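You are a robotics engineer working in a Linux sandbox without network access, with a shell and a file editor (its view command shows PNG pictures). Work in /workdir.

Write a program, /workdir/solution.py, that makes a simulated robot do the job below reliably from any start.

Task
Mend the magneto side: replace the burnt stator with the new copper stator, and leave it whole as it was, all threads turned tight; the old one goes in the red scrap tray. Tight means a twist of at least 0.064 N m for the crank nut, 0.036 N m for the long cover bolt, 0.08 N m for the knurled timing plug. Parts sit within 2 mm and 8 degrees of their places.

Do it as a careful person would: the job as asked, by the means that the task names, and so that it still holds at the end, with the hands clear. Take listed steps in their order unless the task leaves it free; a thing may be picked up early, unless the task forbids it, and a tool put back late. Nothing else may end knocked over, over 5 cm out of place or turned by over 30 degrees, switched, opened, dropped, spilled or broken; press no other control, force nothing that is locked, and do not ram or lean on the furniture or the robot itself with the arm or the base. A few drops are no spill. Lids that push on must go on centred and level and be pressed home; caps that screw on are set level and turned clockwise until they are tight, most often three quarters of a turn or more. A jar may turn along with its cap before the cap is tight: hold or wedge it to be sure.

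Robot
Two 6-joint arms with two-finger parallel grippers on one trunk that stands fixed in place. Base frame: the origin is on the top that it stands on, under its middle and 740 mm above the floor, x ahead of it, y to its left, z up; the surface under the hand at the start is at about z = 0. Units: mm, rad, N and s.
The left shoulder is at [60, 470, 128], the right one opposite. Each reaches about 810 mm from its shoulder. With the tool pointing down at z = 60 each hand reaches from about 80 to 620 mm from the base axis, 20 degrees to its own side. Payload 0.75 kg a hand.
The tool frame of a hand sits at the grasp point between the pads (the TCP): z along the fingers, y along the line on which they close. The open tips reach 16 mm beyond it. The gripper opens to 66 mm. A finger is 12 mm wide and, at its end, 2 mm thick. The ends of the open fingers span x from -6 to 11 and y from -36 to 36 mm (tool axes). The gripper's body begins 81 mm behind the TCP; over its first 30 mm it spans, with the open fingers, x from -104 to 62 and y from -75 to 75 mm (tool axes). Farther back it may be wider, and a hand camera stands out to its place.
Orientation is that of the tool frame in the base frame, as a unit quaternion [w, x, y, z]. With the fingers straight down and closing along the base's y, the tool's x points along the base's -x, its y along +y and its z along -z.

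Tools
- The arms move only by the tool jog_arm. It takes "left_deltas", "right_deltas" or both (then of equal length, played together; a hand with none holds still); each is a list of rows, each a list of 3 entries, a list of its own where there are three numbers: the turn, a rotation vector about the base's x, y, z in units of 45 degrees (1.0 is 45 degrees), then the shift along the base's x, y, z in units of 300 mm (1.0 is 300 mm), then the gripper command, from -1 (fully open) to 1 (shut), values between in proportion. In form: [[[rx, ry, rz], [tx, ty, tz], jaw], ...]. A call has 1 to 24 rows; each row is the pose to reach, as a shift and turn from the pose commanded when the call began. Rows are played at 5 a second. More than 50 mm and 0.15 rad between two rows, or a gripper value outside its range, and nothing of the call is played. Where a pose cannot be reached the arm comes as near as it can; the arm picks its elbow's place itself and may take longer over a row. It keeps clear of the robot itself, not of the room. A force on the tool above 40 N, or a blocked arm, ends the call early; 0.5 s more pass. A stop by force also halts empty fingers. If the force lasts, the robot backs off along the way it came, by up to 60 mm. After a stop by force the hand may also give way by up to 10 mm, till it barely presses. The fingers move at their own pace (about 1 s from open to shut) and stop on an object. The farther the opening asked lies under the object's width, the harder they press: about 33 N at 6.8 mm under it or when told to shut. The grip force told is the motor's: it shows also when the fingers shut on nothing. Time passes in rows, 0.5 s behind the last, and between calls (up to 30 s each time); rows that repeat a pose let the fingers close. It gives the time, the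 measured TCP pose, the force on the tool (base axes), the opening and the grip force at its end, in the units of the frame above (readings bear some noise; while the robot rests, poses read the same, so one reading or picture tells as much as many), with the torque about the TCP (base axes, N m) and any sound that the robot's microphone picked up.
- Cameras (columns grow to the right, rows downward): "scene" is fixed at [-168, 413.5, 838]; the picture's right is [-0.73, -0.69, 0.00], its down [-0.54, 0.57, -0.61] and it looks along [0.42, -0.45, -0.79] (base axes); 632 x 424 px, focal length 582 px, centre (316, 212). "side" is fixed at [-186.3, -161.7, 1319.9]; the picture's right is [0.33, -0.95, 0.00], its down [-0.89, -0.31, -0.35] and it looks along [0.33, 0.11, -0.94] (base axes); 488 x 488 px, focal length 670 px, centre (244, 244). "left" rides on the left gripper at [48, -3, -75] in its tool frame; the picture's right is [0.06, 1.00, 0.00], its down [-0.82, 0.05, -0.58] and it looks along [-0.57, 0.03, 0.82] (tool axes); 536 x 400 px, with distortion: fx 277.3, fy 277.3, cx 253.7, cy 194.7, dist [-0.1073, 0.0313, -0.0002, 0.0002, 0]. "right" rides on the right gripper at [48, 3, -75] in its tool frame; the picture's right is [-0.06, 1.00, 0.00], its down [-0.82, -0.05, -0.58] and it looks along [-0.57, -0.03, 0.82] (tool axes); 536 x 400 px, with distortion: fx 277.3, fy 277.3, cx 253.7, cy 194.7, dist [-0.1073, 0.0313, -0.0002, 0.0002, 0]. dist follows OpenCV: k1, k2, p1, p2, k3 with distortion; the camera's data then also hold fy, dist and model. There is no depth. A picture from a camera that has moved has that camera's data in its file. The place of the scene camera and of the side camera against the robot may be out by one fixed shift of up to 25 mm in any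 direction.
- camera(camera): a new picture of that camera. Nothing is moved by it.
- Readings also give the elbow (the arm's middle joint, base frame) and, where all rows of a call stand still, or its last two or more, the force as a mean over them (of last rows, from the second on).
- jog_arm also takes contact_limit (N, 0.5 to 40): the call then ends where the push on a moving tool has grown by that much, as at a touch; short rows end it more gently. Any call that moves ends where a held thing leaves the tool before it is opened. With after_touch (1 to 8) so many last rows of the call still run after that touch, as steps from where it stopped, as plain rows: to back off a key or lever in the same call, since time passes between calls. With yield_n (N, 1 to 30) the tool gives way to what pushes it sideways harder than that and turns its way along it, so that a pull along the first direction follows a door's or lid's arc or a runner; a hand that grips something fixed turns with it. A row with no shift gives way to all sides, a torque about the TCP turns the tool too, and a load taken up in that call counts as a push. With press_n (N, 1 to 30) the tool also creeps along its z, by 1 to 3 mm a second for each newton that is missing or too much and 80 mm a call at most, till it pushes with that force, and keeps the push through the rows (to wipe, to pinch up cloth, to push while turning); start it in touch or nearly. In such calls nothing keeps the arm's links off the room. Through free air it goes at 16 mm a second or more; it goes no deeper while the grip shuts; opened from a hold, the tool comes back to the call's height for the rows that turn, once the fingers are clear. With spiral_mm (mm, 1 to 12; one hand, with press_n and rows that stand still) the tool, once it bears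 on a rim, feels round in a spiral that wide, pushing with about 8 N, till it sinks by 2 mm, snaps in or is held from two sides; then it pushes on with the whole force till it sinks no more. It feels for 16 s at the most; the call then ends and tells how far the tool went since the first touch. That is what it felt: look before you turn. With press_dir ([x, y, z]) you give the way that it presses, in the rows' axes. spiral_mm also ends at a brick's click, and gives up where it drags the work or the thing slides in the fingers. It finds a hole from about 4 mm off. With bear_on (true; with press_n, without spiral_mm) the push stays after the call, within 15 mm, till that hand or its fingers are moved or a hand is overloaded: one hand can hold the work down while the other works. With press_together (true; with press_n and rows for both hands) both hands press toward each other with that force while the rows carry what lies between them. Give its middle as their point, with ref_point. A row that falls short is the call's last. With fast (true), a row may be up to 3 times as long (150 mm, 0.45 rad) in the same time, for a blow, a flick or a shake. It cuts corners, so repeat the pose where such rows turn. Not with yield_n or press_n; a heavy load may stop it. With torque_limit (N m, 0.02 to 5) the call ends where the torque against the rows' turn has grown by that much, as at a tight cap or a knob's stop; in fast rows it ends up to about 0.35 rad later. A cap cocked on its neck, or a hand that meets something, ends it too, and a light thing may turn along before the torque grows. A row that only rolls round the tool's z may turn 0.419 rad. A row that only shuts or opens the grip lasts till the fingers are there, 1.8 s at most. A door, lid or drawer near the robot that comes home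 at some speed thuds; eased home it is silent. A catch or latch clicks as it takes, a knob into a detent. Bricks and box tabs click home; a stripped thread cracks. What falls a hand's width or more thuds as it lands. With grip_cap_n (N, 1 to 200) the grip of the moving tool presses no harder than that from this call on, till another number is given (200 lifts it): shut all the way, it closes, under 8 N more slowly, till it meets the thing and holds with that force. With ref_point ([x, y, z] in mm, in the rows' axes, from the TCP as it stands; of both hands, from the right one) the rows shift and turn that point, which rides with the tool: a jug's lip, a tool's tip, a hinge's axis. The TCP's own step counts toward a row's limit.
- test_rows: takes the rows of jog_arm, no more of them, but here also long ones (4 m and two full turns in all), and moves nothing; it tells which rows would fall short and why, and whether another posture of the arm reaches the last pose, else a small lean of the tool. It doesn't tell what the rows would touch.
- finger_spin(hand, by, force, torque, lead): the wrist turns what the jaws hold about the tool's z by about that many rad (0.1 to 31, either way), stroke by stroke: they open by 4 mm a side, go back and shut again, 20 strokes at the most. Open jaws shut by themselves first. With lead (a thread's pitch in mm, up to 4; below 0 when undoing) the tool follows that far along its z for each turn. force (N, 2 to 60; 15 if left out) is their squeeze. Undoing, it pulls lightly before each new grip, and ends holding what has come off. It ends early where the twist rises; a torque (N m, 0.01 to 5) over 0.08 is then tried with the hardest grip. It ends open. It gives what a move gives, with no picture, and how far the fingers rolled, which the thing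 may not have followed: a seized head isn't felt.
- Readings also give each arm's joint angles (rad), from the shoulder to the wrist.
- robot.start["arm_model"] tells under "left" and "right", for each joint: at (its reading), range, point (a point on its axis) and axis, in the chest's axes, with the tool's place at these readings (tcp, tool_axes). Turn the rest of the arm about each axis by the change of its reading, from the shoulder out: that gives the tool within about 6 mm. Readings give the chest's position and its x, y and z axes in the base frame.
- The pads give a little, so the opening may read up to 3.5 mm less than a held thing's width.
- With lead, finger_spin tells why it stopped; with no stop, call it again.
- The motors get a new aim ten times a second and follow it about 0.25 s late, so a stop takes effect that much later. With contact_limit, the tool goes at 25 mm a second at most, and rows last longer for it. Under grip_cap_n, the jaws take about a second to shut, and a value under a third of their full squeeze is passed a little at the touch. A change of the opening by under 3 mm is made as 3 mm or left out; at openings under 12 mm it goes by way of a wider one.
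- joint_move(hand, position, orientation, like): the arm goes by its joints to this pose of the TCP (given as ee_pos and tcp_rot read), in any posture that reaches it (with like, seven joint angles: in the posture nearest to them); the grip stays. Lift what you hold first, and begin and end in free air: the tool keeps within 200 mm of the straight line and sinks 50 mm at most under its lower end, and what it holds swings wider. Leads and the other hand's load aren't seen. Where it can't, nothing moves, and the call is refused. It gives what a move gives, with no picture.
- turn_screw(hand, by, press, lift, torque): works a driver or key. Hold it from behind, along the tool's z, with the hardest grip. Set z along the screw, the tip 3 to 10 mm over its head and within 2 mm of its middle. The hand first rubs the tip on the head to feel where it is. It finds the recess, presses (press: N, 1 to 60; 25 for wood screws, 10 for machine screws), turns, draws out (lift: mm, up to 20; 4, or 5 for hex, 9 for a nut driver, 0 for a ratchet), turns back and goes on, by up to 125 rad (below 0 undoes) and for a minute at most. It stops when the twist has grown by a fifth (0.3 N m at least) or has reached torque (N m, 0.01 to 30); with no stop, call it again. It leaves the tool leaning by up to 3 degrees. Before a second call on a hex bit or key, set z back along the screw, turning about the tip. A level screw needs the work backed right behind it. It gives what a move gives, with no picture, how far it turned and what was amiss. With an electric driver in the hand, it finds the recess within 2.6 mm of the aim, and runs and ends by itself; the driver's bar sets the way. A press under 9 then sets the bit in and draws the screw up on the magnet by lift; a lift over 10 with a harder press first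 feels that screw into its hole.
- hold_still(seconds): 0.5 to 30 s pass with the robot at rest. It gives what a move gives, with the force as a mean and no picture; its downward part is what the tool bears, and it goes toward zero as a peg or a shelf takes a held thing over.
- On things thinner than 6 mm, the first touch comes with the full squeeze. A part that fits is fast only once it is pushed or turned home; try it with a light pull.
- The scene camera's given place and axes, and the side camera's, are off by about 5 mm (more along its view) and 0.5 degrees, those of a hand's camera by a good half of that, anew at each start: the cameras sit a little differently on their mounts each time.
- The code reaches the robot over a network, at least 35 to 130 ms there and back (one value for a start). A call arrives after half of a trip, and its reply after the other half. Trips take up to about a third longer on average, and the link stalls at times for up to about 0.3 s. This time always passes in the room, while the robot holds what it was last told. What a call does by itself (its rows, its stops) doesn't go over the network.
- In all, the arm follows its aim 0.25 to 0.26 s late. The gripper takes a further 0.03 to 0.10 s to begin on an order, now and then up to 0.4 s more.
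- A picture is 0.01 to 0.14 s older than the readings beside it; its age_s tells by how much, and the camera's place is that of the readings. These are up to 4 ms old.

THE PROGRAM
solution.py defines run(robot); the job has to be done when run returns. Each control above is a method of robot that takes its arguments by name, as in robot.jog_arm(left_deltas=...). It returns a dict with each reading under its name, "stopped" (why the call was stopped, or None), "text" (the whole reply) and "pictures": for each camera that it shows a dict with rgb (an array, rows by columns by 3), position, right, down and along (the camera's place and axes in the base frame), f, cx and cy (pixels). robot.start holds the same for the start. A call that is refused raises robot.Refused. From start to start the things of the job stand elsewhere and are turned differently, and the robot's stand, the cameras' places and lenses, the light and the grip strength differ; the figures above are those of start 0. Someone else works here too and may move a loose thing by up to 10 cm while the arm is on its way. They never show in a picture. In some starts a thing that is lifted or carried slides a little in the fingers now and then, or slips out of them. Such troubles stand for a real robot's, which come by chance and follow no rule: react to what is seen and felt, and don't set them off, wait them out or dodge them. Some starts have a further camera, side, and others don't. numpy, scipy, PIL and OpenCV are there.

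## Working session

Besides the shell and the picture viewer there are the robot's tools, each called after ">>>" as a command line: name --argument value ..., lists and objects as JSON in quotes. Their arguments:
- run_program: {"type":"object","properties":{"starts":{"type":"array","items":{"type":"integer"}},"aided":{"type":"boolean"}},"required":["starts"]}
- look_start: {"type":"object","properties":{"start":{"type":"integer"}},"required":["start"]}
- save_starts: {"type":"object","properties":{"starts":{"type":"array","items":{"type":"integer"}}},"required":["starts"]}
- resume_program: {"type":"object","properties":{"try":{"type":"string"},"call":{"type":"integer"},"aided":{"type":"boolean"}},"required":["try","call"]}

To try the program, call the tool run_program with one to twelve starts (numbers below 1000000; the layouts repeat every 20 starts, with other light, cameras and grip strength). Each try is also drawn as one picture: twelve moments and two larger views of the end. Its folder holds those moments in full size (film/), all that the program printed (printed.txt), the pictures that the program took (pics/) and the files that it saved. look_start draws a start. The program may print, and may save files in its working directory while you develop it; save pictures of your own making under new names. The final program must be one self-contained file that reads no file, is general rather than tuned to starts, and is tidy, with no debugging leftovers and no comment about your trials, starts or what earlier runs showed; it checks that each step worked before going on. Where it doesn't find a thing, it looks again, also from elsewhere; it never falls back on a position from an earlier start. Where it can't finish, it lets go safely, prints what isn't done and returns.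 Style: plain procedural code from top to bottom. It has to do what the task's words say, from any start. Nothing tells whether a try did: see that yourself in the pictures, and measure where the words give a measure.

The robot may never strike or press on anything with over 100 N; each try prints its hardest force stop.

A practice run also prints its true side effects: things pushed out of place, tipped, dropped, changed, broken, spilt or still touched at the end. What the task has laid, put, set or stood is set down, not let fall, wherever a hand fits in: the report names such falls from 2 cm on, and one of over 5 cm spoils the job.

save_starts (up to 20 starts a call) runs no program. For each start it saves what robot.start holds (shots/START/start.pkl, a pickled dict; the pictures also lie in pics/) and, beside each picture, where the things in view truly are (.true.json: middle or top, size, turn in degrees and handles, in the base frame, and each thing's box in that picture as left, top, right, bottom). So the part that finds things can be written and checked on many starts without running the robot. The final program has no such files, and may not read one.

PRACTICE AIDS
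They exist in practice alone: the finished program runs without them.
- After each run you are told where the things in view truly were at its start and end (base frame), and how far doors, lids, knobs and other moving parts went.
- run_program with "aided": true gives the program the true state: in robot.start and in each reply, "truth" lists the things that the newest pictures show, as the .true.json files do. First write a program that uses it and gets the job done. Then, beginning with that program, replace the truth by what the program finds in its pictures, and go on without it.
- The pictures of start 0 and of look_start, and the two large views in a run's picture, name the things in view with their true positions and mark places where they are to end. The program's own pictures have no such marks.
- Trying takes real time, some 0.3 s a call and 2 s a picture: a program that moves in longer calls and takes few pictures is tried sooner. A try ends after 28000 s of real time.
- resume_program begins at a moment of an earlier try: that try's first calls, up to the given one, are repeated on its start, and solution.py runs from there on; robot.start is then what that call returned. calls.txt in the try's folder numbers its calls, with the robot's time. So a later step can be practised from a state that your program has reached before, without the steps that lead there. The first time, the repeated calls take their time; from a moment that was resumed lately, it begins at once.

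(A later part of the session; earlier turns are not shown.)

```bash
cd /workdir; cat src/10_head.py src/30_vision.py
```

```text
"""Replace the burnt stator on the magneto side of the engine.

Each arm is first calibrated against the engine with its hand camera. Then the bolts, cover, nut,
washer and flywheel come off and are parked on free bench, the stators are swapped, and all goes
back in reverse order, with the twist of every thread measured.

Places are in the engine's frame: the origin is on the crank axis at the height of the bench, z is
up and the sprocket lies toward -y. Lengths are in mm; angles are in rad unless said otherwise.
"""
from itertools import permutations
from types import SimpleNamespace as Record

import cv2
import numpy as np

UP = np.array([0.0, 0.0, 1.0])
FLAT = np.array([1.0, 1.0, 0.0])
DOWN = np.diag([-1.0, 1.0, -1.0])
DEG = np.pi / 180

world = Record()


class Stuck(Exception):
    """The job cannot be carried on."""


class Lost(Exception):
    """A part is no longer where it was thought to be, and has to be picked up anew."""


# ---------------------------------------------------------------- geometry

def turn(vector):
    """The rotation matrix of a rotation vector."""
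    return cv2.Rodrigues(np.array(vector, float))[0]


def quaternion(R):
    """The unit quaternion [w, x, y, z] of a rotation matrix."""
    skew = [R[2, 1] - R[1, 2], R[0, 2] - R[2, 0], R[1, 0] - R[0, 1]]
    table = np.empty((4, 4))
    table[0, 0] = 1 + np.trace(R)
    table[0, 1:] = table[1:, 0] = skew
    table[1:, 1:] = R + R.T + (1 - np.trace(R)) * np.eye(3)
    row = table[np.argmax(np.diag(table))]
    return row / np.linalg.norm(row) * (1 if row[0] >= 0 else -1)


def turn_vector(R):
    """The rotation vector of a rotation matrix."""
    w, *axis = quaternion(R)
    size = np.linalg.norm(axis)
    return np.array(axis) * 2 * np.arctan2(size, w) / max(size, 1e-12)


def from_quaternion(wxyz):
    size = np.linalg.norm(wxyz[1:])
    return turn(np.array(wxyz[1:]) * 2 * np.arctan2(size, wxyz[0]) / max(size, 1e-12))


def nearest_rotation(matrix):
    u, _, vt = np.linalg.svd(matrix)
    return u @ vt


def spin(angle):
    return turn(angle * UP)


def heading(vector):
    return np.arctan2(vector[1], vector[0])


def wrap(angle, period=2 * np.pi):
    return (angle + period / 2) % period - period / 2


def polar(radius, degrees, z=0.0):
    return np.array([radius * np.cos(degrees * DEG), radius * np.sin(degrees * DEG), z])


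def span(vector):
    """The level length of a vector."""
    return np.hypot(vector[0], vector[1])


def ramp(value, low, high):
    return np.clip((value - low) / (high - low), 0, 1)


# ---------------------------------------------------------------- pictures

# Edges are sought in three channels: brightness, red against green, yellow against blue.
CHANNELS = np.array([[0.35, 0.5, 0.15], [1.6, -1.6, 0], [0.5, 0.5, -1]], np.float32)
ANY, BRIGHT, DARK = (0, 0, 0), (1, 0, 0), (-1, 0, 0)
BENCH, METAL, COPPER, RED, GREEN, YELLOW, EDGES = range(7)
ROBOT_GREY, GAMMA_OFFSET = np.array([1.04, 1, 0.92], np.float32), 14


def camera_place(picture):
    axes = np.array([picture['right'], picture['down'], picture['along']]).T
    return nearest_rotation(axes), np.array(picture['position'], float)


def balanced(picture, camera):
    """A picture without its camera's colour cast, which shows in its darkest fifth: the grey of the robot itself."""
    raw = np.array(picture['rgb'], np.float32)
    if camera not in world.gains:
        dark = raw[raw.sum(2) <= np.percentile(raw.sum(2), 20)].mean(0) + GAMMA_OFFSET
        world.gains[camera] = ROBOT_GREY * dark[1] / dark
    rgb = np.maximum((raw + GAMMA_OFFSET) * world.gains[camera] - GAMMA_OFFSET, 0)
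    # A channel that has run into its limit is taken to be no weaker than the others.
    return np.where(raw > 252, rgb.max(2, keepdims=True), rgb)


def make_shot(picture, camera, R, t, learn):
    """A picture with its place, its edge channels and, for each material, how well each pixel fits it."""
    rgb = balanced(picture, camera)
    level = np.log(cv2.GaussianBlur(rgb, (0, 0), 1.0) + 8)
    red, blue = level[..., 0] - level[..., 1], level[..., 2] - level[..., 1]
    greenish = (red + blue < -0.16) & (red < 0.05) & (blue < -0.03) & (level[..., 1] > 4.0)
    tints = world.tints.setdefault(camera, [(-0.1, -0.17)])
    if learn and greenish.sum() > 8000:
        tints += [(np.median(red[greenish]), np.median(blue[greenish]))] * 2
    bench_red, bench_blue = np.median(tints, 0)
    red, blue = red - bench_red, blue - bench_blue
    materials = np.dstack([
        ramp(blue, 0.10, 0.05) * ramp(blue, -0.16, -0.10) * ramp(red, 0.36, 0.26) * ramp(red, -0.25, -0.15),
        ramp(red + blue, 0.06, 0.15) * ramp(blue, -0.08, -0.02) * ramp(red, 0.45, 0.35),
        ramp(red, 0.3, 0.5) * ramp(blue, -0.1, -0.3),
        ramp(red, 0.5, 0.8) * ramp(blue, -0.5, -0.35),
        ramp(red, -0.15, -0.35),
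        ramp(red, 0.1, 0.2) * ramp(blue, -0.25, -0.5)]).astype(np.float32)
    return Record(R=R, t=t, focal=np.array([picture['f'], picture.get('fy', picture['f'])]),
                  centre=np.array([picture['cx'], picture['cy']]), dist=picture.get('dist', np.zeros(5)),
                  channels=cv2.GaussianBlur(rgb / 255, (0, 0), 0.7) @ CHANNELS.T, materials=materials,
                  tint=np.dstack([red, blue]).astype(np.float32), clear=np.ones(rgb.shape[:2], np.float32))


def without(shot, *outlines):
    """A picture in which the hulls of these sets of points are not looked at."""
    clear = shot.clear.copy()
    for points in outlines:
        cv2.fillConvexPoly(clear, cv2.convexHull(np.int32(project(shot, points))), 0)
    return Record(**{**vars(shot), 'clear': clear})


def fixed_shot(picture, camera):
    R, t = camera_place(picture)
    return make_shot(picture, camera, world.axes.T @ R, (t - world.origin) @ world.axes, True)


def shoot(arm, learn=False):
    """A picture from a hand."""
    picture = call('camera', camera=arm.name)['pictures'][arm.name]
    shot = make_shot(picture, arm.name, *lens_pose(arm, arm.q, arm.calibration), learn)
    shot.arm, shot.q, shot.width = arm, arm.q, arm.width
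    mask_fingers(shot, *pose(arm), 7 if len(arm.views) > 5 else 21)
    return shot


def mask_fingers(shot, p, R, margin):
    height, width = shot.clear.shape
    for way in (-1, 1):
        inner, outer, along_inner, along_outer = finger_edges(way, shot.width)
        corners = np.array([inner + 60 * along_inner, inner, outer, outer + 38 * along_outer])
        root, *middle, knuckle = project(shot, corners @ R.T + p)
        border = width / 2 + way * width
        outline = [[root[0], height], root, *middle, knuckle, [border, knuckle[1] + way * 18], [border, height]]
        cv2.fillPoly(shot.clear, [np.round(outline).astype(np.int32)], 0)
    shot.clear = cv2.erode(shot.clear, np.ones((margin, margin), np.uint8))


def finger_edges(way, width):
    """A fingertip's far inner and near outer corner and the ways of their edges, in the tool frame."""
    return (np.array([-1.76, way * width / 2, 16]), np.array([8.16, way * (width / 2 + 1.86), 16]),
            np.array([-0.352, way * 0.097, -1]), np.array([0.201, way * 0.435, -1]))


def project(shot, points):
    """The pixels of points; those behind or far beside the camera land outside the picture."""
    seen = (points - shot.t) @ shot.R
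    xy = seen[..., :2] / np.maximum(seen[..., 2:], 1)
    xy /= np.maximum(1, np.linalg.norm(xy, axis=-1, keepdims=True) / 2)
    k1, k2, p1, p2 = shot.dist[:4]
    r2 = (xy ** 2).sum(-1, keepdims=True)
    xy = xy * (1 + k1 * r2 + k2 * r2 ** 2) + 2 * xy[..., :1] * xy[..., 1:] * [p1, p2] + (r2 + 2 * xy ** 2) * [p2, p1]
    return xy * shot.focal + shot.centre


def sample(image, pixels, blend=cv2.INTER_LINEAR):
    """An image's values at these pixels; zero outside it."""
    flat = pixels.reshape(-1, 2).astype(np.float32)
    rows = np.pad(flat, ((0, -len(flat) % 256), (0, 0))).reshape(-1, 256, 2)
    values = cv2.remap(image, rows, None, blend).reshape((-1,) + image.shape[2:])
    return values[:len(flat)].reshape(pixels.shape[:-1] + image.shape[2:])


def level_grid(middle, half, step, z):
    """Points of a level square round a middle, indexed by x and then y."""
    offsets = np.arange(-half, half + 1) * step
    x, y = np.meshgrid(middle[0] + offsets, middle[1] + offsets, indexing='ij')
    return np.dstack([x, y, np.full(x.shape, float(z))])


def edge_field(shot, pixels):
    """The direction of the edge at each of a grid of pixels, as a complex number of twice its angle."""
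    image = sample(shot.channels, pixels)
    slope = cv2.Sobel(image, -1, 0, 1, scale=0.25) + 1j * cv2.Sobel(image, -1, 1, 0, scale=0.25)
    field = (slope ** 2).sum(2) / ((np.abs(slope) ** 2).sum(2) + 0.02 ** 2)
    return field * cv2.erode(sample(shot.clear, pixels), np.ones((3, 3)))


def search(shot, patches, near, radius, step, yaws, count=1):
    """The likeliest places and yaws, with their scores, of a thing given as (rows, material, weight) patches."""
    half = int(np.ceil(radius / step))
    size, pad = 2 * half + 1, int(max(span(rows.T).max() for rows, _, _ in patches) / step) + 1
    scores, full = np.zeros((len(yaws), size, size), np.float32), 0
    for rows, material, weight in patches:
        pixels = project(shot, level_grid(near, half + pad, step, near[2] + rows[0, 2]))
        if material == EDGES:
            layers = edge_field(shot, pixels) * np.exp(-2j * np.pi * np.arange(12) / 12)[:, None, None]
        else:
            layers = [cv2.GaussianBlur(sample((shot.materials[..., material] - 0.4) * shot.clear, pixels), (0, 0), 0.7)]
        layers = [np.float32(layer.real * weight / len(rows)) for layer in layers]
        full += weight if material == EDGES else max(0.6 * weight, -0.4 * weight)
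        for total, yaw in zip(scores, yaws):
            cells = np.rint((rows[:, :3] @ spin(yaw).T)[:, :2] / step).astype(int) + pad
            ways = np.rint((rows[:, -1] + yaw) / np.pi * len(layers)).astype(int) % len(layers)
            for (i, j), way in zip(cells, ways):
                total += layers[way][i:i + size, j:j + size]
    best, guesses = scores.max(0) / full, []
    for _ in range(count):
        i, j = np.unravel_index(best.argmax(), best.shape)
        guesses.append(Record(score=best[i, j], R=spin(yaws[scores[:, i, j].argmax()]),
                              t=near + np.array([i - half, j - half, 0]) * step))
        cv2.circle(best, (int(j), int(i)), int(12 / step), -1, -1)
    return guesses


def edge_patches(outline, R=np.eye(3)):
    """An outline, turned so and seen from above, as patches of points and edge directions: one for each height."""
    points, _, tangents, _ = (rows @ R.T for rows in outline(250 * UP @ R))
    rows = np.c_[points, heading(tangents.T) + np.pi / 2][np.abs(tangents[:, 2]) < 0.8]
    levels = np.round(rows[:, 2] / 4)
    return [(rows[levels == level], EDGES, np.mean(levels == level)) for level in np.unique(levels)]


def find_edges(shot, points, normals, tangents, contrast, within):
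    """For each model point the strongest fitting edge near it: its pixel, its normal, whether seen and found."""
    pixels = project(shot, points)
    along = project(shot, points + 0.1 * tangents) - pixels
    along /= np.linalg.norm(along, axis=1)[:, None] + 1e-12
    across = along[:, ::-1] * [1, -1]
    across *= np.sign(((project(shot, points + 0.1 * normals) - pixels) * across).sum(1))[:, None]
    offsets = np.arange(-within - 1, within + 1.01, 0.5)
    strips = (pixels[:, None, None] + offsets[:, None, None] * across[:, None, None]
              + np.array([-1.2, 0, 1.2])[:, None] * along[:, None, None])
    profile = sample(shot.channels, strips, cv2.INTER_CUBIC).mean(2)
    fall, offsets = profile[:, :-2] - profile[:, 2:], offsets[1:-1]
    signed = np.maximum(0, np.einsum('nsc,nc->ns', fall, contrast))
    strength = np.where(np.any(contrast, axis=1)[:, None], signed, np.linalg.norm(fall, axis=2))
    peaks = (strength[:, 1:-1] > strength[:, :-2]) & (strength[:, 1:-1] >= strength[:, 2:])
    merit = peaks * strength[:, 1:-1] / (1 + (offsets[1:-1] / within) ** 2)
    k, each = merit.argmax(1) + 1, np.arange(len(points))
    before, peak, after = strength[each, k - 1], strength[each, k], strength[each, k + 1]
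    shift = offsets[k] + np.clip(0.25 * (before - after) / np.minimum(before - 2 * peak + after, -1e-9), -0.5, 0.5)
    edges = pixels + shift[:, None] * across
    inside = np.all((pixels > within + 2) & (pixels < np.array(shot.clear.shape[::-1]) - within - 3), axis=1)
    seen = inside & (sample(shot.clear, pixels) > 0.9)
    return edges, across, seen, seen & (merit.max(1) > 0) & (peak > 0.01) & (sample(shot.clear, edges) > 0.5)


def fit(shot, outline, R0, t0, spread, ranges=(6, 4, 3, 2, 2)):
    """Move a thing from its guessed pose, within the given spread, until its outline lies on the edges."""
    R, t, stiffness = R0, t0, 1 / np.array(spread) ** 2
    for within in ranges:
        points, normals, tangents, contrast = outline((shot.t - t) @ R)
        edges, across, seen, found = find_edges(shot, points @ R.T + t, normals @ R.T, tangents @ R.T, contrast, within)
        for _ in range(3):
            levers = points @ R.T
            pixels = project(shot, levers + t)
            miss = ((pixels - edges) * across).sum(1)
            slope = np.array([((project(shot, levers + t + 0.01 * axis) - pixels) * across).sum(1) / 0.01
                              for axis in np.eye(3)]).T
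            J = np.hstack([slope, np.cross(levers, slope)])
            weight = found / (1 + (miss / (within / 3.5)) ** 2) / (within / 3) ** 2
            information = J.T @ (J * weight[:, None])
            strayed = np.r_[t - t0, turn_vector(R @ R0.T)]
            step = -np.linalg.solve(information + np.diag(stiffness), J.T @ (weight * miss) + stiffness * strayed)
            R, t = turn(step[3:]) @ R, t + step[:3]
    count = int((found & (np.abs(miss) < 1)).sum())
    return Record(R=R, t=t, information=information, count=count, share=count / max(seen.sum(), 1),
                  whole=count / len(points))


# ---------------------------------------------------------------- shapes of the things

# An outline gives the edges of a thing that can be seen from an eye, both in the thing's own frame.

def circle(radius, z, count, middle=(0, 0)):
    return np.array([polar(radius, degrees, z) for degrees in np.arange(count) * 360 / count]) + [*middle[:2], 0]


def rim(radius, z, count, contrast=ANY, middle=(0, 0)):
    """Rows of point, outward normal, tangent and contrast for a level circle."""
    normals = circle(1, 0, count)
    return np.hstack([circle(radius, z, count, middle), normals, np.cross(UP, normals), np.tile(contrast, (count, 1))])


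def side(a, b, count, contrast=ANY, normal=None):
    """The same for a straight edge, which has the thing on its left unless a normal is given."""
    a, b = np.array(a, float), np.array(b, float)
    tangent = (b - a) / np.linalg.norm(b - a)
    normal = np.cross(tangent, UP) if normal is None else normal
    return np.array([[*(a + (b - a) * (i + 0.5) / count), *normal, *tangent, *contrast] for i in range(count)])


def square(half, z):
    """The same for the middle parts of the sides of a level square."""
    return np.vstack([side(R @ [half, -0.7 * half, z], R @ [half, 0.7 * half, z], 8)
                      for R in (spin(degrees * DEG) for degrees in range(0, 360, 90))])


def facing(rows, eye):
    """For each row, how much its side is turned toward the eye: the sine of that angle."""
    sight = eye - rows[:, :3]
    return (sight * rows[:, 3:6]).sum(1) / np.linalg.norm(sight, axis=1)


def far_side(rows, eye):
    return rows[facing(rows, eye) < 0.05]


def near_side(rows, eye, slack=0.05):
    return rows[facing(rows, eye) > slack]


def visible(edges, eye, posts=()):
    """Split rows into their four parts, without those that upright posts (x, y, radius, low, high) hide."""
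    rows = np.vstack(edges)
    for x, y, radius, low, high in posts:
        sight, off = eye - rows[:, :3], rows[:, :2] - [x, y]
        first, last = (np.clip((z - rows[:, 2]) / sight[:, 2], 0, 1) for z in (low, high))
        share = np.clip(-(off * sight[:, :2]).sum(1) / (sight[:, :2] ** 2).sum(1), first, last)
        rows = rows[(rows[:, 2] > high - 2) | (span((off + share[:, None] * sight[:, :2]).T) > radius)]
    return np.hsplit(rows, 4)


CASE = np.array([(-91.73, 55.82), (-93.71, -60.08), (-73.65, -149.88), (-19.83, -177.96), (61.73, -171.92),
                 (95.77, -60.16), (91.58, 61.77), (34.38, 99.97), (-30.09, 99.57)])
SWITCH, SPROCKET, COIL = (-45, -125), (25, -132), (58, 0)
DOWELS = [(-70.21, 40.44), (64.0, 49.68)]
CASE_POSTS = [(*SPROCKET, 28, 62, 72), (*SPROCKET, 14, 62, 84), (*SWITCH, 11, 52, 71)]
OPEN_POSTS = [(0, 0, 51, 56, 82), (0, 0, 15, 82, 110), (*COIL, 12, 50, 78)]
BOLTS = [polar(80, degrees) for degrees in (92, 212, 332)]
LUGS = [polar(26.11, degrees) for degrees in (60, 180, 300)]
CASE_RIM = np.vstack([side([*a, 0], [*b, 0], 4) for a, b in zip(CASE, np.roll(CASE, -1, 0))])
ENGINE_PATCHES = [(CASE_RIM[:, :3] - 10 * CASE_RIM[:, 3:6] + 50 * UP, METAL, 2),
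                  (CASE_RIM[:, :3] + 14 * CASE_RIM[:, 3:6] + 35 * UP, METAL, -2),
                  (circle(4, 72, 4, SWITCH), GREEN, 1), (circle(10, 85, 8, SPROCKET), YELLOW, 1)]


def beyond_case(points):
    """How far points lie outside the case's outline; below zero within it."""
    return (points @ CASE_RIM[:, 3:6].T - (CASE_RIM[:, :3] * CASE_RIM[:, 3:6]).sum(1)).max(-1)


def case_edges(eye):
    """The case shows its upper rim on the far side and its lower rim on the near side."""
    edges = [far_side(rim(9.61, 72.77, 16, (0, -1, 0), SWITCH), eye),
             far_side(rim(12.18, 86, 20, (0, 0, 1), SPROCKET), eye), rim(6.96, 86.9, 14, (0.3, 0, -1), SPROCKET)]
    edges += [rim(3.75, 53.9, 10, DARK, hole) for hole in ((-75.22, -85.03), (69.85, -98.28), (49.77, -160.24))]
    for a, b in zip(CASE, np.roll(CASE, -1, 0)):
        length = np.linalg.norm(b - a)
        along = (b - a) / length
        outward = np.array([along[1], -along[0]])
        toward = (eye[:2] - a) @ outward
        if not -8 < toward < 25:
            z, out = (21.9, 1.49 * outward) if toward > 0 else (48.7, 0)
            edges.append(side([*(a + 7 * along + out), z], [*(b - 7 * along + out), z], int(length / 5), (0.3, 1, 0)))
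    return edges


def closed_engine_outline(eye):
    edges = case_edges(eye) + [far_side(rim(68.96, 113.4, 60), eye), rim(14.68, 138.96, 24)]
    posts = [(0, 0, 70, 52, 110), (0, 0, 22, 117, 128), (0, 0, 16, 128, 139)]
    posts += [(*at, 10, 52, 75) for at in DOWELS] + [(*bolt[:2], 9, 52, 124) for bolt in BOLTS]
    return visible(edges + [rim(5.19, 124, 12, ANY, bolt) for bolt in BOLTS], eye, CASE_POSTS + posts)


def open_engine_outline(eye):
    edges = case_edges(eye) + [rim(71.26, 60.35, 60, (0, -1, 0)), rim(66.85, 60.35, 60, (0, 1, 0))]
    edges += [rim(3.25, 59.73, 10, DARK, bolt) for bolt in BOLTS] + [rim(3.32, 70.19, 10, DARK, at) for at in DOWELS]
    return visible(edges, eye, CASE_POSTS + OPEN_POSTS)


def cover_outline(eye):
    return visible([far_side(rim(68.96, 53.4, 60), eye), rim(14.68, 78.96, 24)], eye)


def loose_heads_outline(eye):
    return visible([rim(5.19, 73, 12, ANY, bolt) for bolt in BOLTS], eye)


def flywheel_outline(eye):
    edges = [rim(49.76, 24.72, 60, (0, 0, 1)), rim(24.02, 27.54, 30, (-0.3, 0, -1))]
    edges += [rim(2.37, 27.96, 6, BRIGHT, polar(20.06, degrees)) for degrees in range(0, 360, 60)]
    for way in (-1, 1):
        edges += [rim(3.66, 24.72, 12, (-0.5, 0, -1), (way * 33.12, 0)),
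                  side([way * 2.13, -31, 24.72], [way * 2.13, -46, 24.72], 12, (0.3, 0, -1), (way, 0, 0))]
    return visible(edges, eye, [(0, 0, 15, 28, 38), (0, 0, 6, 38, 54)])


def lugs_outline(eye):
    return visible([rim(4.68, 12.1, 16, ANY, lug) for lug in LUGS], eye)


def stator_outline(eye):
    edges = [rim(16.45, 11.12, 24), rim(21.89, 11.12, 30)] + [rim(4.68, 12.1, 10, ANY, lug) for lug in LUGS]
    for degrees in range(30, 360, 60):
        R = spin(degrees * DEG)
        for way, radius in ((1, 39.28), (-1, 35.99)):
            edges += [side(R @ [radius, -way * 9, 12.74], R @ [radius, way * 9, 12.74], 7, BRIGHT),
                      side(R @ [25, way * 7.42, 7.83], R @ [34, way * 7.42, 7.83], 4, ANY, R @ [0, way, 0])]
    return visible(edges, eye)


def nut_outline(eye):
    """The nut is known from all sides, since it tumbles if it falls."""
    corners, flange, above = circle(9.94, 11.1, 6), rim(10.65, 0.8, 30), eye[2] / np.linalg.norm(eye)
    hexagon = np.vstack([side(a, b, 5) for a, b in zip(corners, np.roll(corners, -1, 0))])
    edges = [hexagon if above > 0.1 else near_side(hexagon, eye, -0.4 * above),
             flange if above < -0.1 else near_side(flange, eye)]
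    if abs(above) > 0.3:
        edges.append(rim(5.32, 11.1 * (above > 0), 20, DARK))
    if abs(above) < 0.7:
        edges += [near_side(side(at, at - 8 * UP, 5, ANY, at * FLAT / 10), eye, -0.3) for at in corners]
    return visible(edges, eye)


def washer_outline(eye):
    metal, hole = (0.1, 1, -0.6), (-0.1, -1, 0.6)
    edges = [far_side(rim(12.4, 2.4, 36, metal), eye), near_side(rim(12.4, 0.3, 36, metal), eye),
             far_side(rim(5.4, 0.3, 20, hole), eye), near_side(rim(5.4, 2.4, 20, hole), eye)]
    return visible(edges, eye)


def finger_outline(width):
    edges = []
    for way in (-1, 1):
        inner, outer, along_inner, along_outer = finger_edges(way, width)
        edges += [side(outer + 2 * along_outer, outer + 18 * along_outer, 10, DARK, UP),
                  side(inner + [1, 0, 0], inner + [9, 0, 0], 6, DARK, (0, -way, 0)),
                  side(inner + 2 * along_inner, inner + 25 * along_inner, 10, DARK, (0, -way, 0))]
    return lambda eye: visible(edges, eye)
```

```bash
cd /workdir; cat dev/sh.py dev/ed.py src/90_dev.py; ls shots | wc -l; ls shots/0 shots/0/pics; head -c 900 shots/0/pics/*scene*.true.json
```

```text
exec(open('/workdir/dev/off.py').read()); load_src()
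def raw_shots(run):
    """replay a run with its own program and keep each hand picture with its pose"""
    os.makedirs('/tmp/shots', exist_ok=True); cache = f'/tmp/shots/{run}.pkl'
    if os.path.exists(cache): return pickle.load(open(cache, 'rb'))
    G = {}; exec(compile(open(f'/workdir/runs/{run}/solution.py').read(), run, 'exec'), G)
    out = []; _s = G['shoot']; D = G['DEV']; D.out = open('/dev/null', 'w'); W = G['world']
    def sh(arm, *a, **k):
        s = _s(arm, *a, **k); pic = D.last['pictures'][arm.name]
        out.append(dict(call=D.calls, picture=pic, arm=arm.name, R=s.R, t=s.t, tool=G['pose'](arm), width=arm.width, truth=D.truth, crank=D.crank,
            held=arm.held and arm.held.name, grip=arm.held and (arm.held.grip.R, arm.held.grip.p), tints=list(W.tints[arm.name]), gains=getattr(W, "gains", {}).get(arm.name, np.ones(3, np.float32)), caller=sys._getframe(1).f_code.co_name, q=arm.q, nviews=len(arm.views), _arm=arm))
        return s
    G['shoot'] = sh; _m = G['map_bench']
    def mb(*a, **k):
        for o in out: o['R'], o['t'] = G['lens_pose'](o['_arm'], o['q'], o['_arm'].calibration); o['tool'] = G['pose'](o['_arm'], o['q']); o['survey'] = True
        return _m(*a, **k)
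    G['map_bench'] = mb
    try: G['real_run'](G['DevRobot'](None, (run, 10**6)))
    except G['DevEnd']: pass
    for o in out: del o['_arm']
    res = dict(shots=out, origin=W.origin, axes=W.axes, arms=[{k: v for k, v in vars(a).items() if k != 'held'} for a in W.arms])
    pickle.dump(res, open(cache, 'wb')); return res
def build(o):
    world.tints = {o["arm"]: list(o["tints"])}; world.gains = {o["arm"]: o.get("gains", np.ones(3, np.float32))}
    s = make_shot(o['picture'], o['arm'], o['R'], o['t'], False); s.width = o['width']; s.tool = o['tool']; mask_fingers(s, *o['tool'], 7 if o['nviews'] > 5 else 21)
    s.truth, s.call, s.caller, s.held, s.grip, s.crank, s.q, s.rgb = o['truth'], o['call'], o['caller'], o['held'], o['grip'], o['crank'], o['q'], np.array(o['picture']['rgb'], np.uint8)
    s.survey = o.get('survey', False); s.arm = [a for a in world.arms if a.name == o['arm']][0]; s.name = str(s.call)
    return s
def load(run, pick=lambda o: True):
    r = raw_shots(run); world.origin, world.axes = r['origin'], r['axes']; world.arms = [Record(**a, held=None) for a in r['arms']]
    return [build(o) for o in r['shots'] if pick(o)]
def tru(s, name):
    t = [t for t in s.truth if name in t['name'] and 'centre' in t]
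    return (np.array(t[0]['centre']) - s.crank, (t[0]['yaw'] + 90) * DEG) if t else None
def crop(im, s, t, r, k=2, size=400):
    c = project(s, t) * k; rad = int(r * s.focal[0] / np.linalg.norm(s.t - t) * k * 1.25); im = np.pad(im, ((rad, rad), (rad, rad), (0, 0))); c = c.astype(int) + rad
    c = np.clip(c, rad, np.array(im.shape[1::-1]) - rad - 1)
    return cv2.resize(im[c[1] - rad:c[1] + rad, c[0] - rad:c[0] + rad], (size, size), interpolation=cv2.INTER_CUBIC if 2 * rad < size else cv2.INTER_AREA)
def label(im, text):
    im = np.ascontiguousarray(im); cv2.putText(im, str(text), (3, 14), 0, 0.5, (0, 255, 255), 1); return im
I3 = np.eye(3)
def sub(p, *pairs):
    p='/workdir/src/'+p; s=open(p).read()
    for a,b in pairs:
        assert s.count(a)==1,(p,a,s.count(a))
        s=s.replace(a,b)
    open(p,'w').write(s)
def between(p,a,b,new):
    p='/workdir/src/'+p; s=open(p).read(); i=s.index(a); j=s.index(b,i) if b else len(s); open(p,'w').write(s[:i]+new+s[j:])

# ==== development only
import pickle, sys, os, traceback, zlib
np.set_printoptions(precision=2, suppress=True, linewidth=200)
DEV = Record(calls=0, truth=None, clock=0, out=None, last=None)
def note(*a):
    print('[%d %.0f]' % (DEV.calls, DEV.clock), *[round(float(x), 2) if isinstance(x, (float, np.floating)) else x for x in a], file=DEV.out, flush=True)
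def dev_load(folder):
    out = []
    with open(folder + '/rec.pkl', 'rb') as f:
        while True:
            try: out.append(pickle.load(f))
            except EOFError: return out
class DevEnd(BaseException): pass
class DevRobot:
    def __init__(self, robot, resume=None):
        self.robot = robot; self.old = dev_load('/workdir/runs/' + resume[0])[:resume[1] + 1] if resume else []
        self.Refused = robot.Refused if robot else type('Refused', (Exception,), {})
        self.f = open('rec.pkl', 'wb') if robot else None
        self.start = self.old[0][2] if resume else robot.start
        DEV.calls = 0; DEV.truth = self.start.get('truth'); DEV.crank = ([np.array(t['centre']) * FLAT for t in DEV.truth or [] if 'plug' in t['name']] + [None])[0]
        if robot: pickle.dump(('start', {}, self.start), self.f)
    def __getattr__(self, name):
        def f(**k):
            DEV.calls += 1
            if DEV.calls < len(self.old):
                n, k, r = self.old[DEV.calls]
                if n != name: raise RuntimeError('replay differs at %d: %s for %s' % (DEV.calls, name, n))
            elif self.robot is None: raise DevEnd()
            else:
                try: r = getattr(self.robot, name)(**k)
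                except self.Refused as e: r = {'refused': str(e)}
            if self.f: pickle.dump((name, k, r), self.f); self.f.flush()
            if 'refused' in r: note('REFUSED', name, r['refused']); raise self.Refused(r['refused'])
            DEV.truth = r.get('truth', DEV.truth); DEV.clock = r.get('clock', DEV.clock); DEV.last = r
            if r.get('stopped') and 'torque' not in r['stopped']: note('STOP', r['stopped'][:110])
            for l in r['text'].split('\n'):
                if 'heard' in l or 'out of reach' in l or 'leant' in l: note(l[:150])
            return r
        return f
def true(name):
    if DEV.crank is None: return ''
    return ' '.join('T%s y%d t%d' % (np.round(np.array(t['centre']) - DEV.crank).astype(int).tolist(), wrap(t['yaw'] + 90, 360), t['tilt']) for t in DEV.truth or [] if name.split()[-1] in t['name'] and name.split()[0] in t['name'] and 'centre' in t and not (name == 'cover' and 'bolt' in t['name']))
real_run = run
def run(robot):
    DEV.out = open('log.txt', 'w')
    try: real_run(DevRobot(robot, RESUME))
    except Exception: traceback.print_exc(file=DEV.out); print('CRASH', traceback.format_exc()[-300:])
120
shots/0:
pics
start.pkl

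shots/0/pics:
000_left.json
000_left.png
000_left.true.json
000_right.json
000_right.png
000_right.true.json
000_scene.json
000_scene.png
000_scene.true.json
000_side.json
000_side.png
000_side.true.json
{"time_s": 0.0, "things": [{"name": "small sprocket", "centre": [270.0, -72.0, 69.0], "size": [54.0, 54.0, 14.0], "yaw": -90.0, "tilt": 0, "foot_top_z": [62.0, 77.0], "box": [310, 169, 342, 195]}, {"name": "domed magneto cover", "centre": [244.0, 69.0, 94.0], "size": [160.0, 158.0, 68.0], "yaw": -90.0, "tilt": 0, "foot_top_z": [60.0, 128.0], "box": [223, 176, 337, 285]}, {"name": "neutral switch", "centre": [200.0, -65.0, 64.0], "size": [20.0, 20.0, 28.0], "yaw": -90.0, "tilt": 0, "foot_top_z": [50.0, 78.0], "box": [348, 199, 360, 212]}, {"name": "copper stator", "centre": [178.0, -263.0, 8.0], "size": [79.0, 79.0, 15.0], "yaw": -18.0, "tilt": 0, "foot_top_z": [0.0, 15.0], "box": [410, 153, 454, 188]}, {"name": "sprocket collar", "centre": [270.0, -72.0, 81.0], "size": [25.0, 25.0, 9.0], "yaw": -90.0, "tilt": 0, "foot_top_z": [77.0, 86.0], "box": [318, 168, 333, 183]}, {"name": "long cov
```

```bash
cd /workdir; cat src/20_arm.py
```

```text
# ---------------------------------------------------------------- arm model

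JOINTS = [0, 1, 3, 4, 5, 6]
ROLL_END = 2.7
POLE_RADIUS = 24
# Calibration: joint offsets, camera shift, camera turn, give under gravity, shift of the arm.
OFFSETS, LENS_SHIFT, LENS_TURN, GIVE, SHIFT = (slice(a, b) for a, b in ((0, 6), (6, 9), (9, 12), (12, 15), (15, 18)))
CALIBRATION_SPREAD = np.array([.02, .015, .015, .05, .05, .05] + [3] * 3 + [.005] * 3 + [.015] * 3 + [30, 30, 3])


def make_arm(start, name):
    """All that is kept about one arm, beginning with its nominal model in the base frame."""
    model, picture = start['arm_model'][name], start['pictures'][name]
    chest, middle = nearest_rotation(np.array(start['chest axes']).T), np.array(start['chest position'])
    axes = np.array(model['axis'])[JOINTS] @ chest.T
    tool = from_quaternion(start[name + '_tcp_rot'])
    lens_R, lens_t = camera_place(picture)
    return Record(name=name, side=1 if name == 'left' else -1, zero=np.array(model['at'])[JOINTS],
                  points=np.array(model['point'])[JOINTS] @ chest.T + middle,
                  axes=axes / np.linalg.norm(axes, axis=1)[:, None],
                  tcp=chest @ model['tcp'] + middle, tool=chest @ nearest_rotation(np.array(model['tool_axes']).T),
                  lens_R=tool.T @ lens_R, lens_t=(lens_t - start[name + '_ee_pos']) @ tool,
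                  calibration=np.zeros(18), expected=np.zeros(18), spread=CALIBRATION_SPREAD.copy(), views=[],
                  jaw=-1.0, load=0.0, held=None, parked=False)


def forward(arm, q):
    """The nominal TCP, tool axes and Jacobian in the base frame."""
    R, t, axes, points = np.eye(3), np.zeros(3), [], []
    for axis, point, angle in zip(arm.axes, arm.points, q - arm.zero):
        axes.append(R @ axis)
        points.append(R @ point + t)
        R = R @ turn(axis * angle)
        t = points[-1] - R @ point
    p, axes = R @ arm.tcp + t, np.array(axes)
    return p, R @ arm.tool, np.vstack([np.cross(axes, p - np.array(points)).T, axes.T])


def weight_levers(arm, q):
    """How strongly the hand's weight turns each joint; about 1 at the shoulder of a stretched arm."""
    _, R, J = forward(arm, q)
    return (J[2] + np.cross(J[3:].T, -130 * R[:, 2])[:, 2]) / 500


def joint_errors(arm, q, calibration):
    at_shoulder, at_elbow, at_wrist = calibration[GIVE]
    return calibration[OFFSETS] + weight_levers(arm, q) * [0, at_shoulder, at_elbow, at_wrist, at_wrist, 0]


def pose(arm, q=None, calibration=None):
    """Where the tool truly is at these readings."""
    q = arm.q if q is None else q
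    calibration = arm.calibration if calibration is None else calibration
    p, R, _ = forward(arm, q + joint_errors(arm, q, calibration))
    return (p - world.origin) @ world.axes - calibration[SHIFT], world.axes.T @ R


def lens_pose(arm, q, calibration):
    p, R = pose(arm, q, calibration)
    return R @ turn(calibration[LENS_TURN]) @ arm.lens_R, p + R @ (arm.lens_t + calibration[LENS_SHIFT])


def readings_for(arm, p, R, near=None):
    """The joint readings at which the tool truly has this pose."""
    p, R = world.axes @ (p + arm.calibration[SHIFT]) + world.origin, world.axes @ R
    q = (arm.q if near is None else near) + arm.calibration[OFFSETS]
    scale = np.array([1 / 300] * 3 + [1] * 3)
    for _ in range(60):
        at, axes, J = forward(arm, q)
        miss, J = np.r_[p - at, turn_vector(R @ axes.T)] * scale, J * scale[:, None]
        if np.abs(miss).max() < 1e-6:
            break
        step = np.linalg.solve(J.T @ J + 1e-6 * np.eye(6), J.T @ miss)
        q = q + step * min(1, 0.3 / np.abs(step).max())
    else:
        raise Stuck(f'the {arm.name} arm cannot reach a place that it needs')
    q = q - joint_errors(arm, q - arm.calibration[OFFSETS], arm.calibration)
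    return np.r_[q[:5], wrap(q[5])]


def shoulder(arm):
    return ((arm.points[0] - world.origin) @ world.axes - arm.calibration[SHIFT]) * FLAT


def pole():
    """The foot of the trunk's pole."""
    shifts = [arm.calibration[SHIFT] for arm in world.arms if arm.views] or [np.zeros(3)]
    return (-world.origin @ world.axes - np.mean(shifts, 0)) * FLAT


def reach(arm, p):
    return span(p - shoulder(arm))


def nearest_arm(p):
    return min(world.arms, key=lambda arm: reach(arm, p))


def upright(arm, p, angle=0.0):
    """Tool axes that point straight down at p with the last joint at about this angle."""
    return spin(heading(p - shoulder(arm)) + arm.side * (angle - arm.calibration[5])) @ DOWN


def stretch(arm, p, R):
    """The distance from the shoulder to the wrist, which is about 604 mm with the elbow straight."""
    return np.linalg.norm(p - 196 * R[:, 2] - shoulder(arm) - 128 * UP)


def body_corners(p, R):
    """The outermost points of the gripper's rails, camera and rear box."""
    rows = ((-104, 22), (-70, 22), (-32, 76), (32, 76), (64, 20))
    return np.array([[x, y, -110] for x, half in rows for y in (-half, 0, half)]) @ R.T + p


def finger_corners(p, R, opening):
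    """Points on the outer edges of the fingers, which widen toward their roots."""
    return np.array([[x, way * (opening / 2 + 2 + 0.435 * up), 16 - up] for way in (-1, 1)
                     for up in (0, 10, 25, 42, 60, 80) for x in (-2 - 0.35 * up, 8 + 0.2 * up)]) @ R.T + p


def clears_pole(p, R):
    return span((body_corners(p, R) - pole()).T).min() > POLE_RADIUS + 14


# ---------------------------------------------------------------- arm control

def call(control, **arguments):
    """Use a control of the robot and take in the readings that it gives."""
    reply = getattr(world.robot, control)(**arguments)
    if 'left_ee_pos' in reply:
        take_readings(reply)
    world.snapped |= 'snap' in reply['text']
    return reply


def take_readings(reply):
    """The joint angles read coarsely, so the finer tool pose is used to refine them."""
    trust = np.array([12.0] * 3 + [1000.0] * 3)
    for arm in world.arms:
        q = np.array(reply[arm.name + '_joint angles'])[JOINTS]
        p, R, J = forward(arm, q)
        read = from_quaternion(reply[arm.name + '_tcp_rot'])
        miss, J = np.r_[reply[arm.name + '_ee_pos'] - p, turn_vector(read @ R.T)] * trust, J * trust[:, None]
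        arm.q = q + np.linalg.solve(J.T @ J + 2500 ** 2 * np.eye(6), J.T @ miss)
        arm.width = reply[arm.name + '_grip_width']


def play(arm, q):
    """How far a command must lead each joint to move it down and up, and how far the joint sags."""
    levers = weight_levers(arm, q)
    out = -levers[1]
    sag = np.array([0, 15 * out, 8, 0, 0, 0]) / 1000 - levers * arm.load / 300 * [0, 1, 1, 1, 1, 0]
    return np.array([2, 18 * out, 8, 0, 1, 0]) / 1000, np.array([2, 11 * out, 7, 0, 1, 0]) / 1000, sag


def swing(arm, q):
    """Go to these readings by the joints. This also makes the commanded pose known again."""
    aim = q - play(arm, q)[2]
    p, R, _ = forward(arm, aim)
    call('joint_move', hand=arm.name, position=p.tolist(), orientation=quaternion(R).tolist(),
         like=np.insert(aim, 2, 0).tolist())
    arm.aim, arm.parked = aim, False


def jog(arm, steps, end, **options):
    """Play (turn, shift) steps that end at the joint command `end`. After a stop, relax in place."""
    rows = [[(w / (np.pi / 4)).tolist(), (shift / 300).tolist(), arm.jaw] for w, shift in steps]
    reply = call('jog_arm', **{arm.name + '_deltas': rows}, **options)
    arm.aim, arm.parked = end, False
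    if 'out of reach' in reply['text']:
        reply = {**reply, 'stopped': 'out of reach'}
    if reply['stopped']:
        arm.aim = arm.q
        try:
            swing(arm, arm.q)
        except world.robot.Refused:
            pass
    if arm.held and arm.width < arm.held.widths[0] - 1.5:
        raise Lost(f'the {arm.held.name} left the fingers')
    return reply


def send(arm, aims, **options):
    """Command the joints through these aims, in rows of an allowed length."""
    path, last = [], arm.aim
    for aim in aims:
        (p0, R0, _), (p1, R1, _) = forward(arm, last), forward(arm, aim)
        count = int(max(np.linalg.norm(p1 - p0) / 46, np.linalg.norm(turn_vector(R1 @ R0.T)) / 0.14)) + 1
        path += [last + (aim - last) * (i + 1) / count for i in range(count)]
        last = aim
    for first in range(0, len(path), 20):
        p0, R0, _ = forward(arm, arm.aim)
        part = path[first:first + 20]
        steps = [(turn_vector(R @ R0.T), p - p0) for p, R, _ in (forward(arm, aim) for aim in part)]
        reply = jog(arm, steps, part[-1], **options)
        if reply['stopped']:
            break
    return reply


def glide(arm, p, R, step=35.0):
    """Move straight to a pose. The commands lead each joint by its friction and end half relaxed."""
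    p0, R0 = pose(arm)
    tilt, rolled = np.cross(R0[:, 2], R[:, 2]), readings_for(arm, p, R)[5] - arm.q[5]
    tilt /= np.sinc(np.arccos(min(R0[:, 2] @ R[:, 2], 1)) / np.pi)
    count = int(max(np.linalg.norm(p - p0), 300 * np.linalg.norm(tilt), 300 * abs(rolled)) / step) + 1
    at = q = arm.q
    lead, aims = arm.aim - at + play(arm, at)[2], []
    for share in np.arange(1, count + 1) / count:
        q = readings_for(arm, p0 + (p - p0) * share, turn(tilt * share) @ R0, q)
        q[5] = arm.q[5] + rolled * share
        down, up, sag = play(arm, q)
        moves = np.abs(q - at) > 0.001
        lead = np.where(moves, np.where(q > at, up, -down), lead / 2)
        at = np.where(moves, q, at)
        aims.append(at + lead - sag)
    return send(arm, aims + [aims[-1], at + lead / 2 - sag])


def settle(arm, p, R, within=0.7, height_within=1.0):
    """Close in on a pose, as far as may be by the free-running wrist. False if it is worth another go."""
    more, last, bias = np.zeros(6), np.zeros(6), np.zeros(6)
    to_base = np.kron(np.eye(2), world.axes)
    for _ in range(12):
        q, (p0, R0) = arm.q, pose(arm)
        miss = to_base @ np.r_[p - p0, turn_vector(R @ R0.T)]
        if span(miss) < within and abs(miss[2]) < height_within and np.linalg.norm(miss[3:]) < 0.75 * DEG:
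            return True
        wanted, J = readings_for(arm, p, R) - q, forward(arm, q)[2]
        moves = (np.arange(6) == 0) & (np.abs(wanted) > 0.0015)
        weights = np.array([1, 1, 0, 70, 70, 70])
        rest = miss - J @ (wanted * moves)
        trim = np.linalg.lstsq(J[:, 3:] * weights[:, None], rest * weights, rcond=None)[0]
        rest = rest - J[:, 3:] @ trim
        if abs(rest[2]) > 0.9 * height_within or np.linalg.norm(rest[3:]) > 0.5 * DEG:
            moves[1:3], trim = np.abs(wanted[1:3]) > 0.001, wanted[3:]
        down, up, sag = play(arm, q)
        more = np.where(moves & (wanted * last > 0), more + 0.002 * (np.abs(wanted) > 0.6 * np.abs(last)), 0)
        last = wanted * moves
        friction = np.maximum(np.where(wanted > 0, up, down) - [.0005, .003, .003, 0, 0, 0], 0)
        lead = np.sign(last) * (friction + more * [0.5, 1, 1, 0, 0, 0])
        goal = q + 0.6 * last + np.r_[0, 0, 0, trim]
        if send(arm, [goal - sag + bias + lead] * 2 + [goal - sag + bias + 0.4 * lead] * 2)['stopped']:
            return True
        bias[3:] = np.clip(bias[3:] + 0.25 * np.clip(goal - arm.q, -0.008, 0.008)[3:], -0.006, 0.006)
    return span(p - pose(arm)[0]) < 1.5 * within


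def go(arm, p, R, **tolerances):
    """Move to a pose and close in on it. False if something is in the way."""
    for _ in range(2):
        if glide(arm, p, R)['stopped'] or settle(arm, p, R, **tolerances):
            break
    return np.linalg.norm(p - pose(arm)[0]) < 5


def rise(arm, by):
    p, R = pose(arm)
    return glide(arm, p + by * UP, R, 20)


def lower(arm, p, R, depth):
    """Step down until something bears the tool, at most this far below p. Gives the height above p."""
    rates = np.linalg.solve(forward(arm, arm.q)[2], np.r_[UP, 0, 0, 0])
    step = np.clip(0.01 / np.abs(rates[1:3]).max(), 2, 4)
    for z in np.arange(pose(arm)[0][2] - step, p[2] - depth - step, -step):
        reply = glide(arm, p * FLAT + z * UP, R)
        if reply['stopped'] or pose(arm)[0][2] > z + step * (0.5 if reply[arm.name + '_force'][2] > 12 else 1):
            break
    return pose(arm)[0][2] - p[2]


def plunge(arm, p, R):
    """Go down to a pose in one brisk stroke. Gives the height above it at which the tool ends."""
    deep, end = (readings_for(arm, p - depth * UP, R) for depth in (7, 2))
    down, up, sag = play(arm, end)
    lead = np.where(end > arm.q, up, -down) * (np.abs(end - arm.q) > 0.001)
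    send(arm, [deep + lead - sag, end + lead - sag, end + lead - sag, end + lead / 2 - sag])
    return pose(arm)[0][2] - p[2]


def press(arm, q, newtons):
    """Lean on the joints from these readings, so that the tool pushes down with about this force."""
    aim = q - play(arm, q)[2] - forward(arm, q)[2][2] * newtons / 150e3
    return send(arm, [arm.aim + (aim - arm.aim) * share for share in (0.3, 0.6, 1, 1, 1)])


def roll(arm, angle, pace=0.4, **options):
    """Turn only the last joint, to this angle."""
    change = angle - arm.aim[5]
    count = int(abs(change) / pace) + 1
    axis, start = forward(arm, arm.aim)[2][3:, 5], arm.aim
    for first in range(0, count, 24):
        rows = range(1, min(24, count - first) + 1)
        steps = [(axis * change * row / count, np.zeros(3)) for row in rows]
        reply = jog(arm, steps, np.r_[start[:5], start[5] + change * (first + rows[-1]) / count], **options)
        if reply['stopped']:
            break
    return reply


def jaws(arm, width, **options):
    """Open the fingers to this width; 0 shuts them."""
    arm.jaw = float(np.clip(1 - width / 33, -1, 1))
    return jog(arm, [(np.zeros(3), np.zeros(3))], arm.aim, **options)
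```

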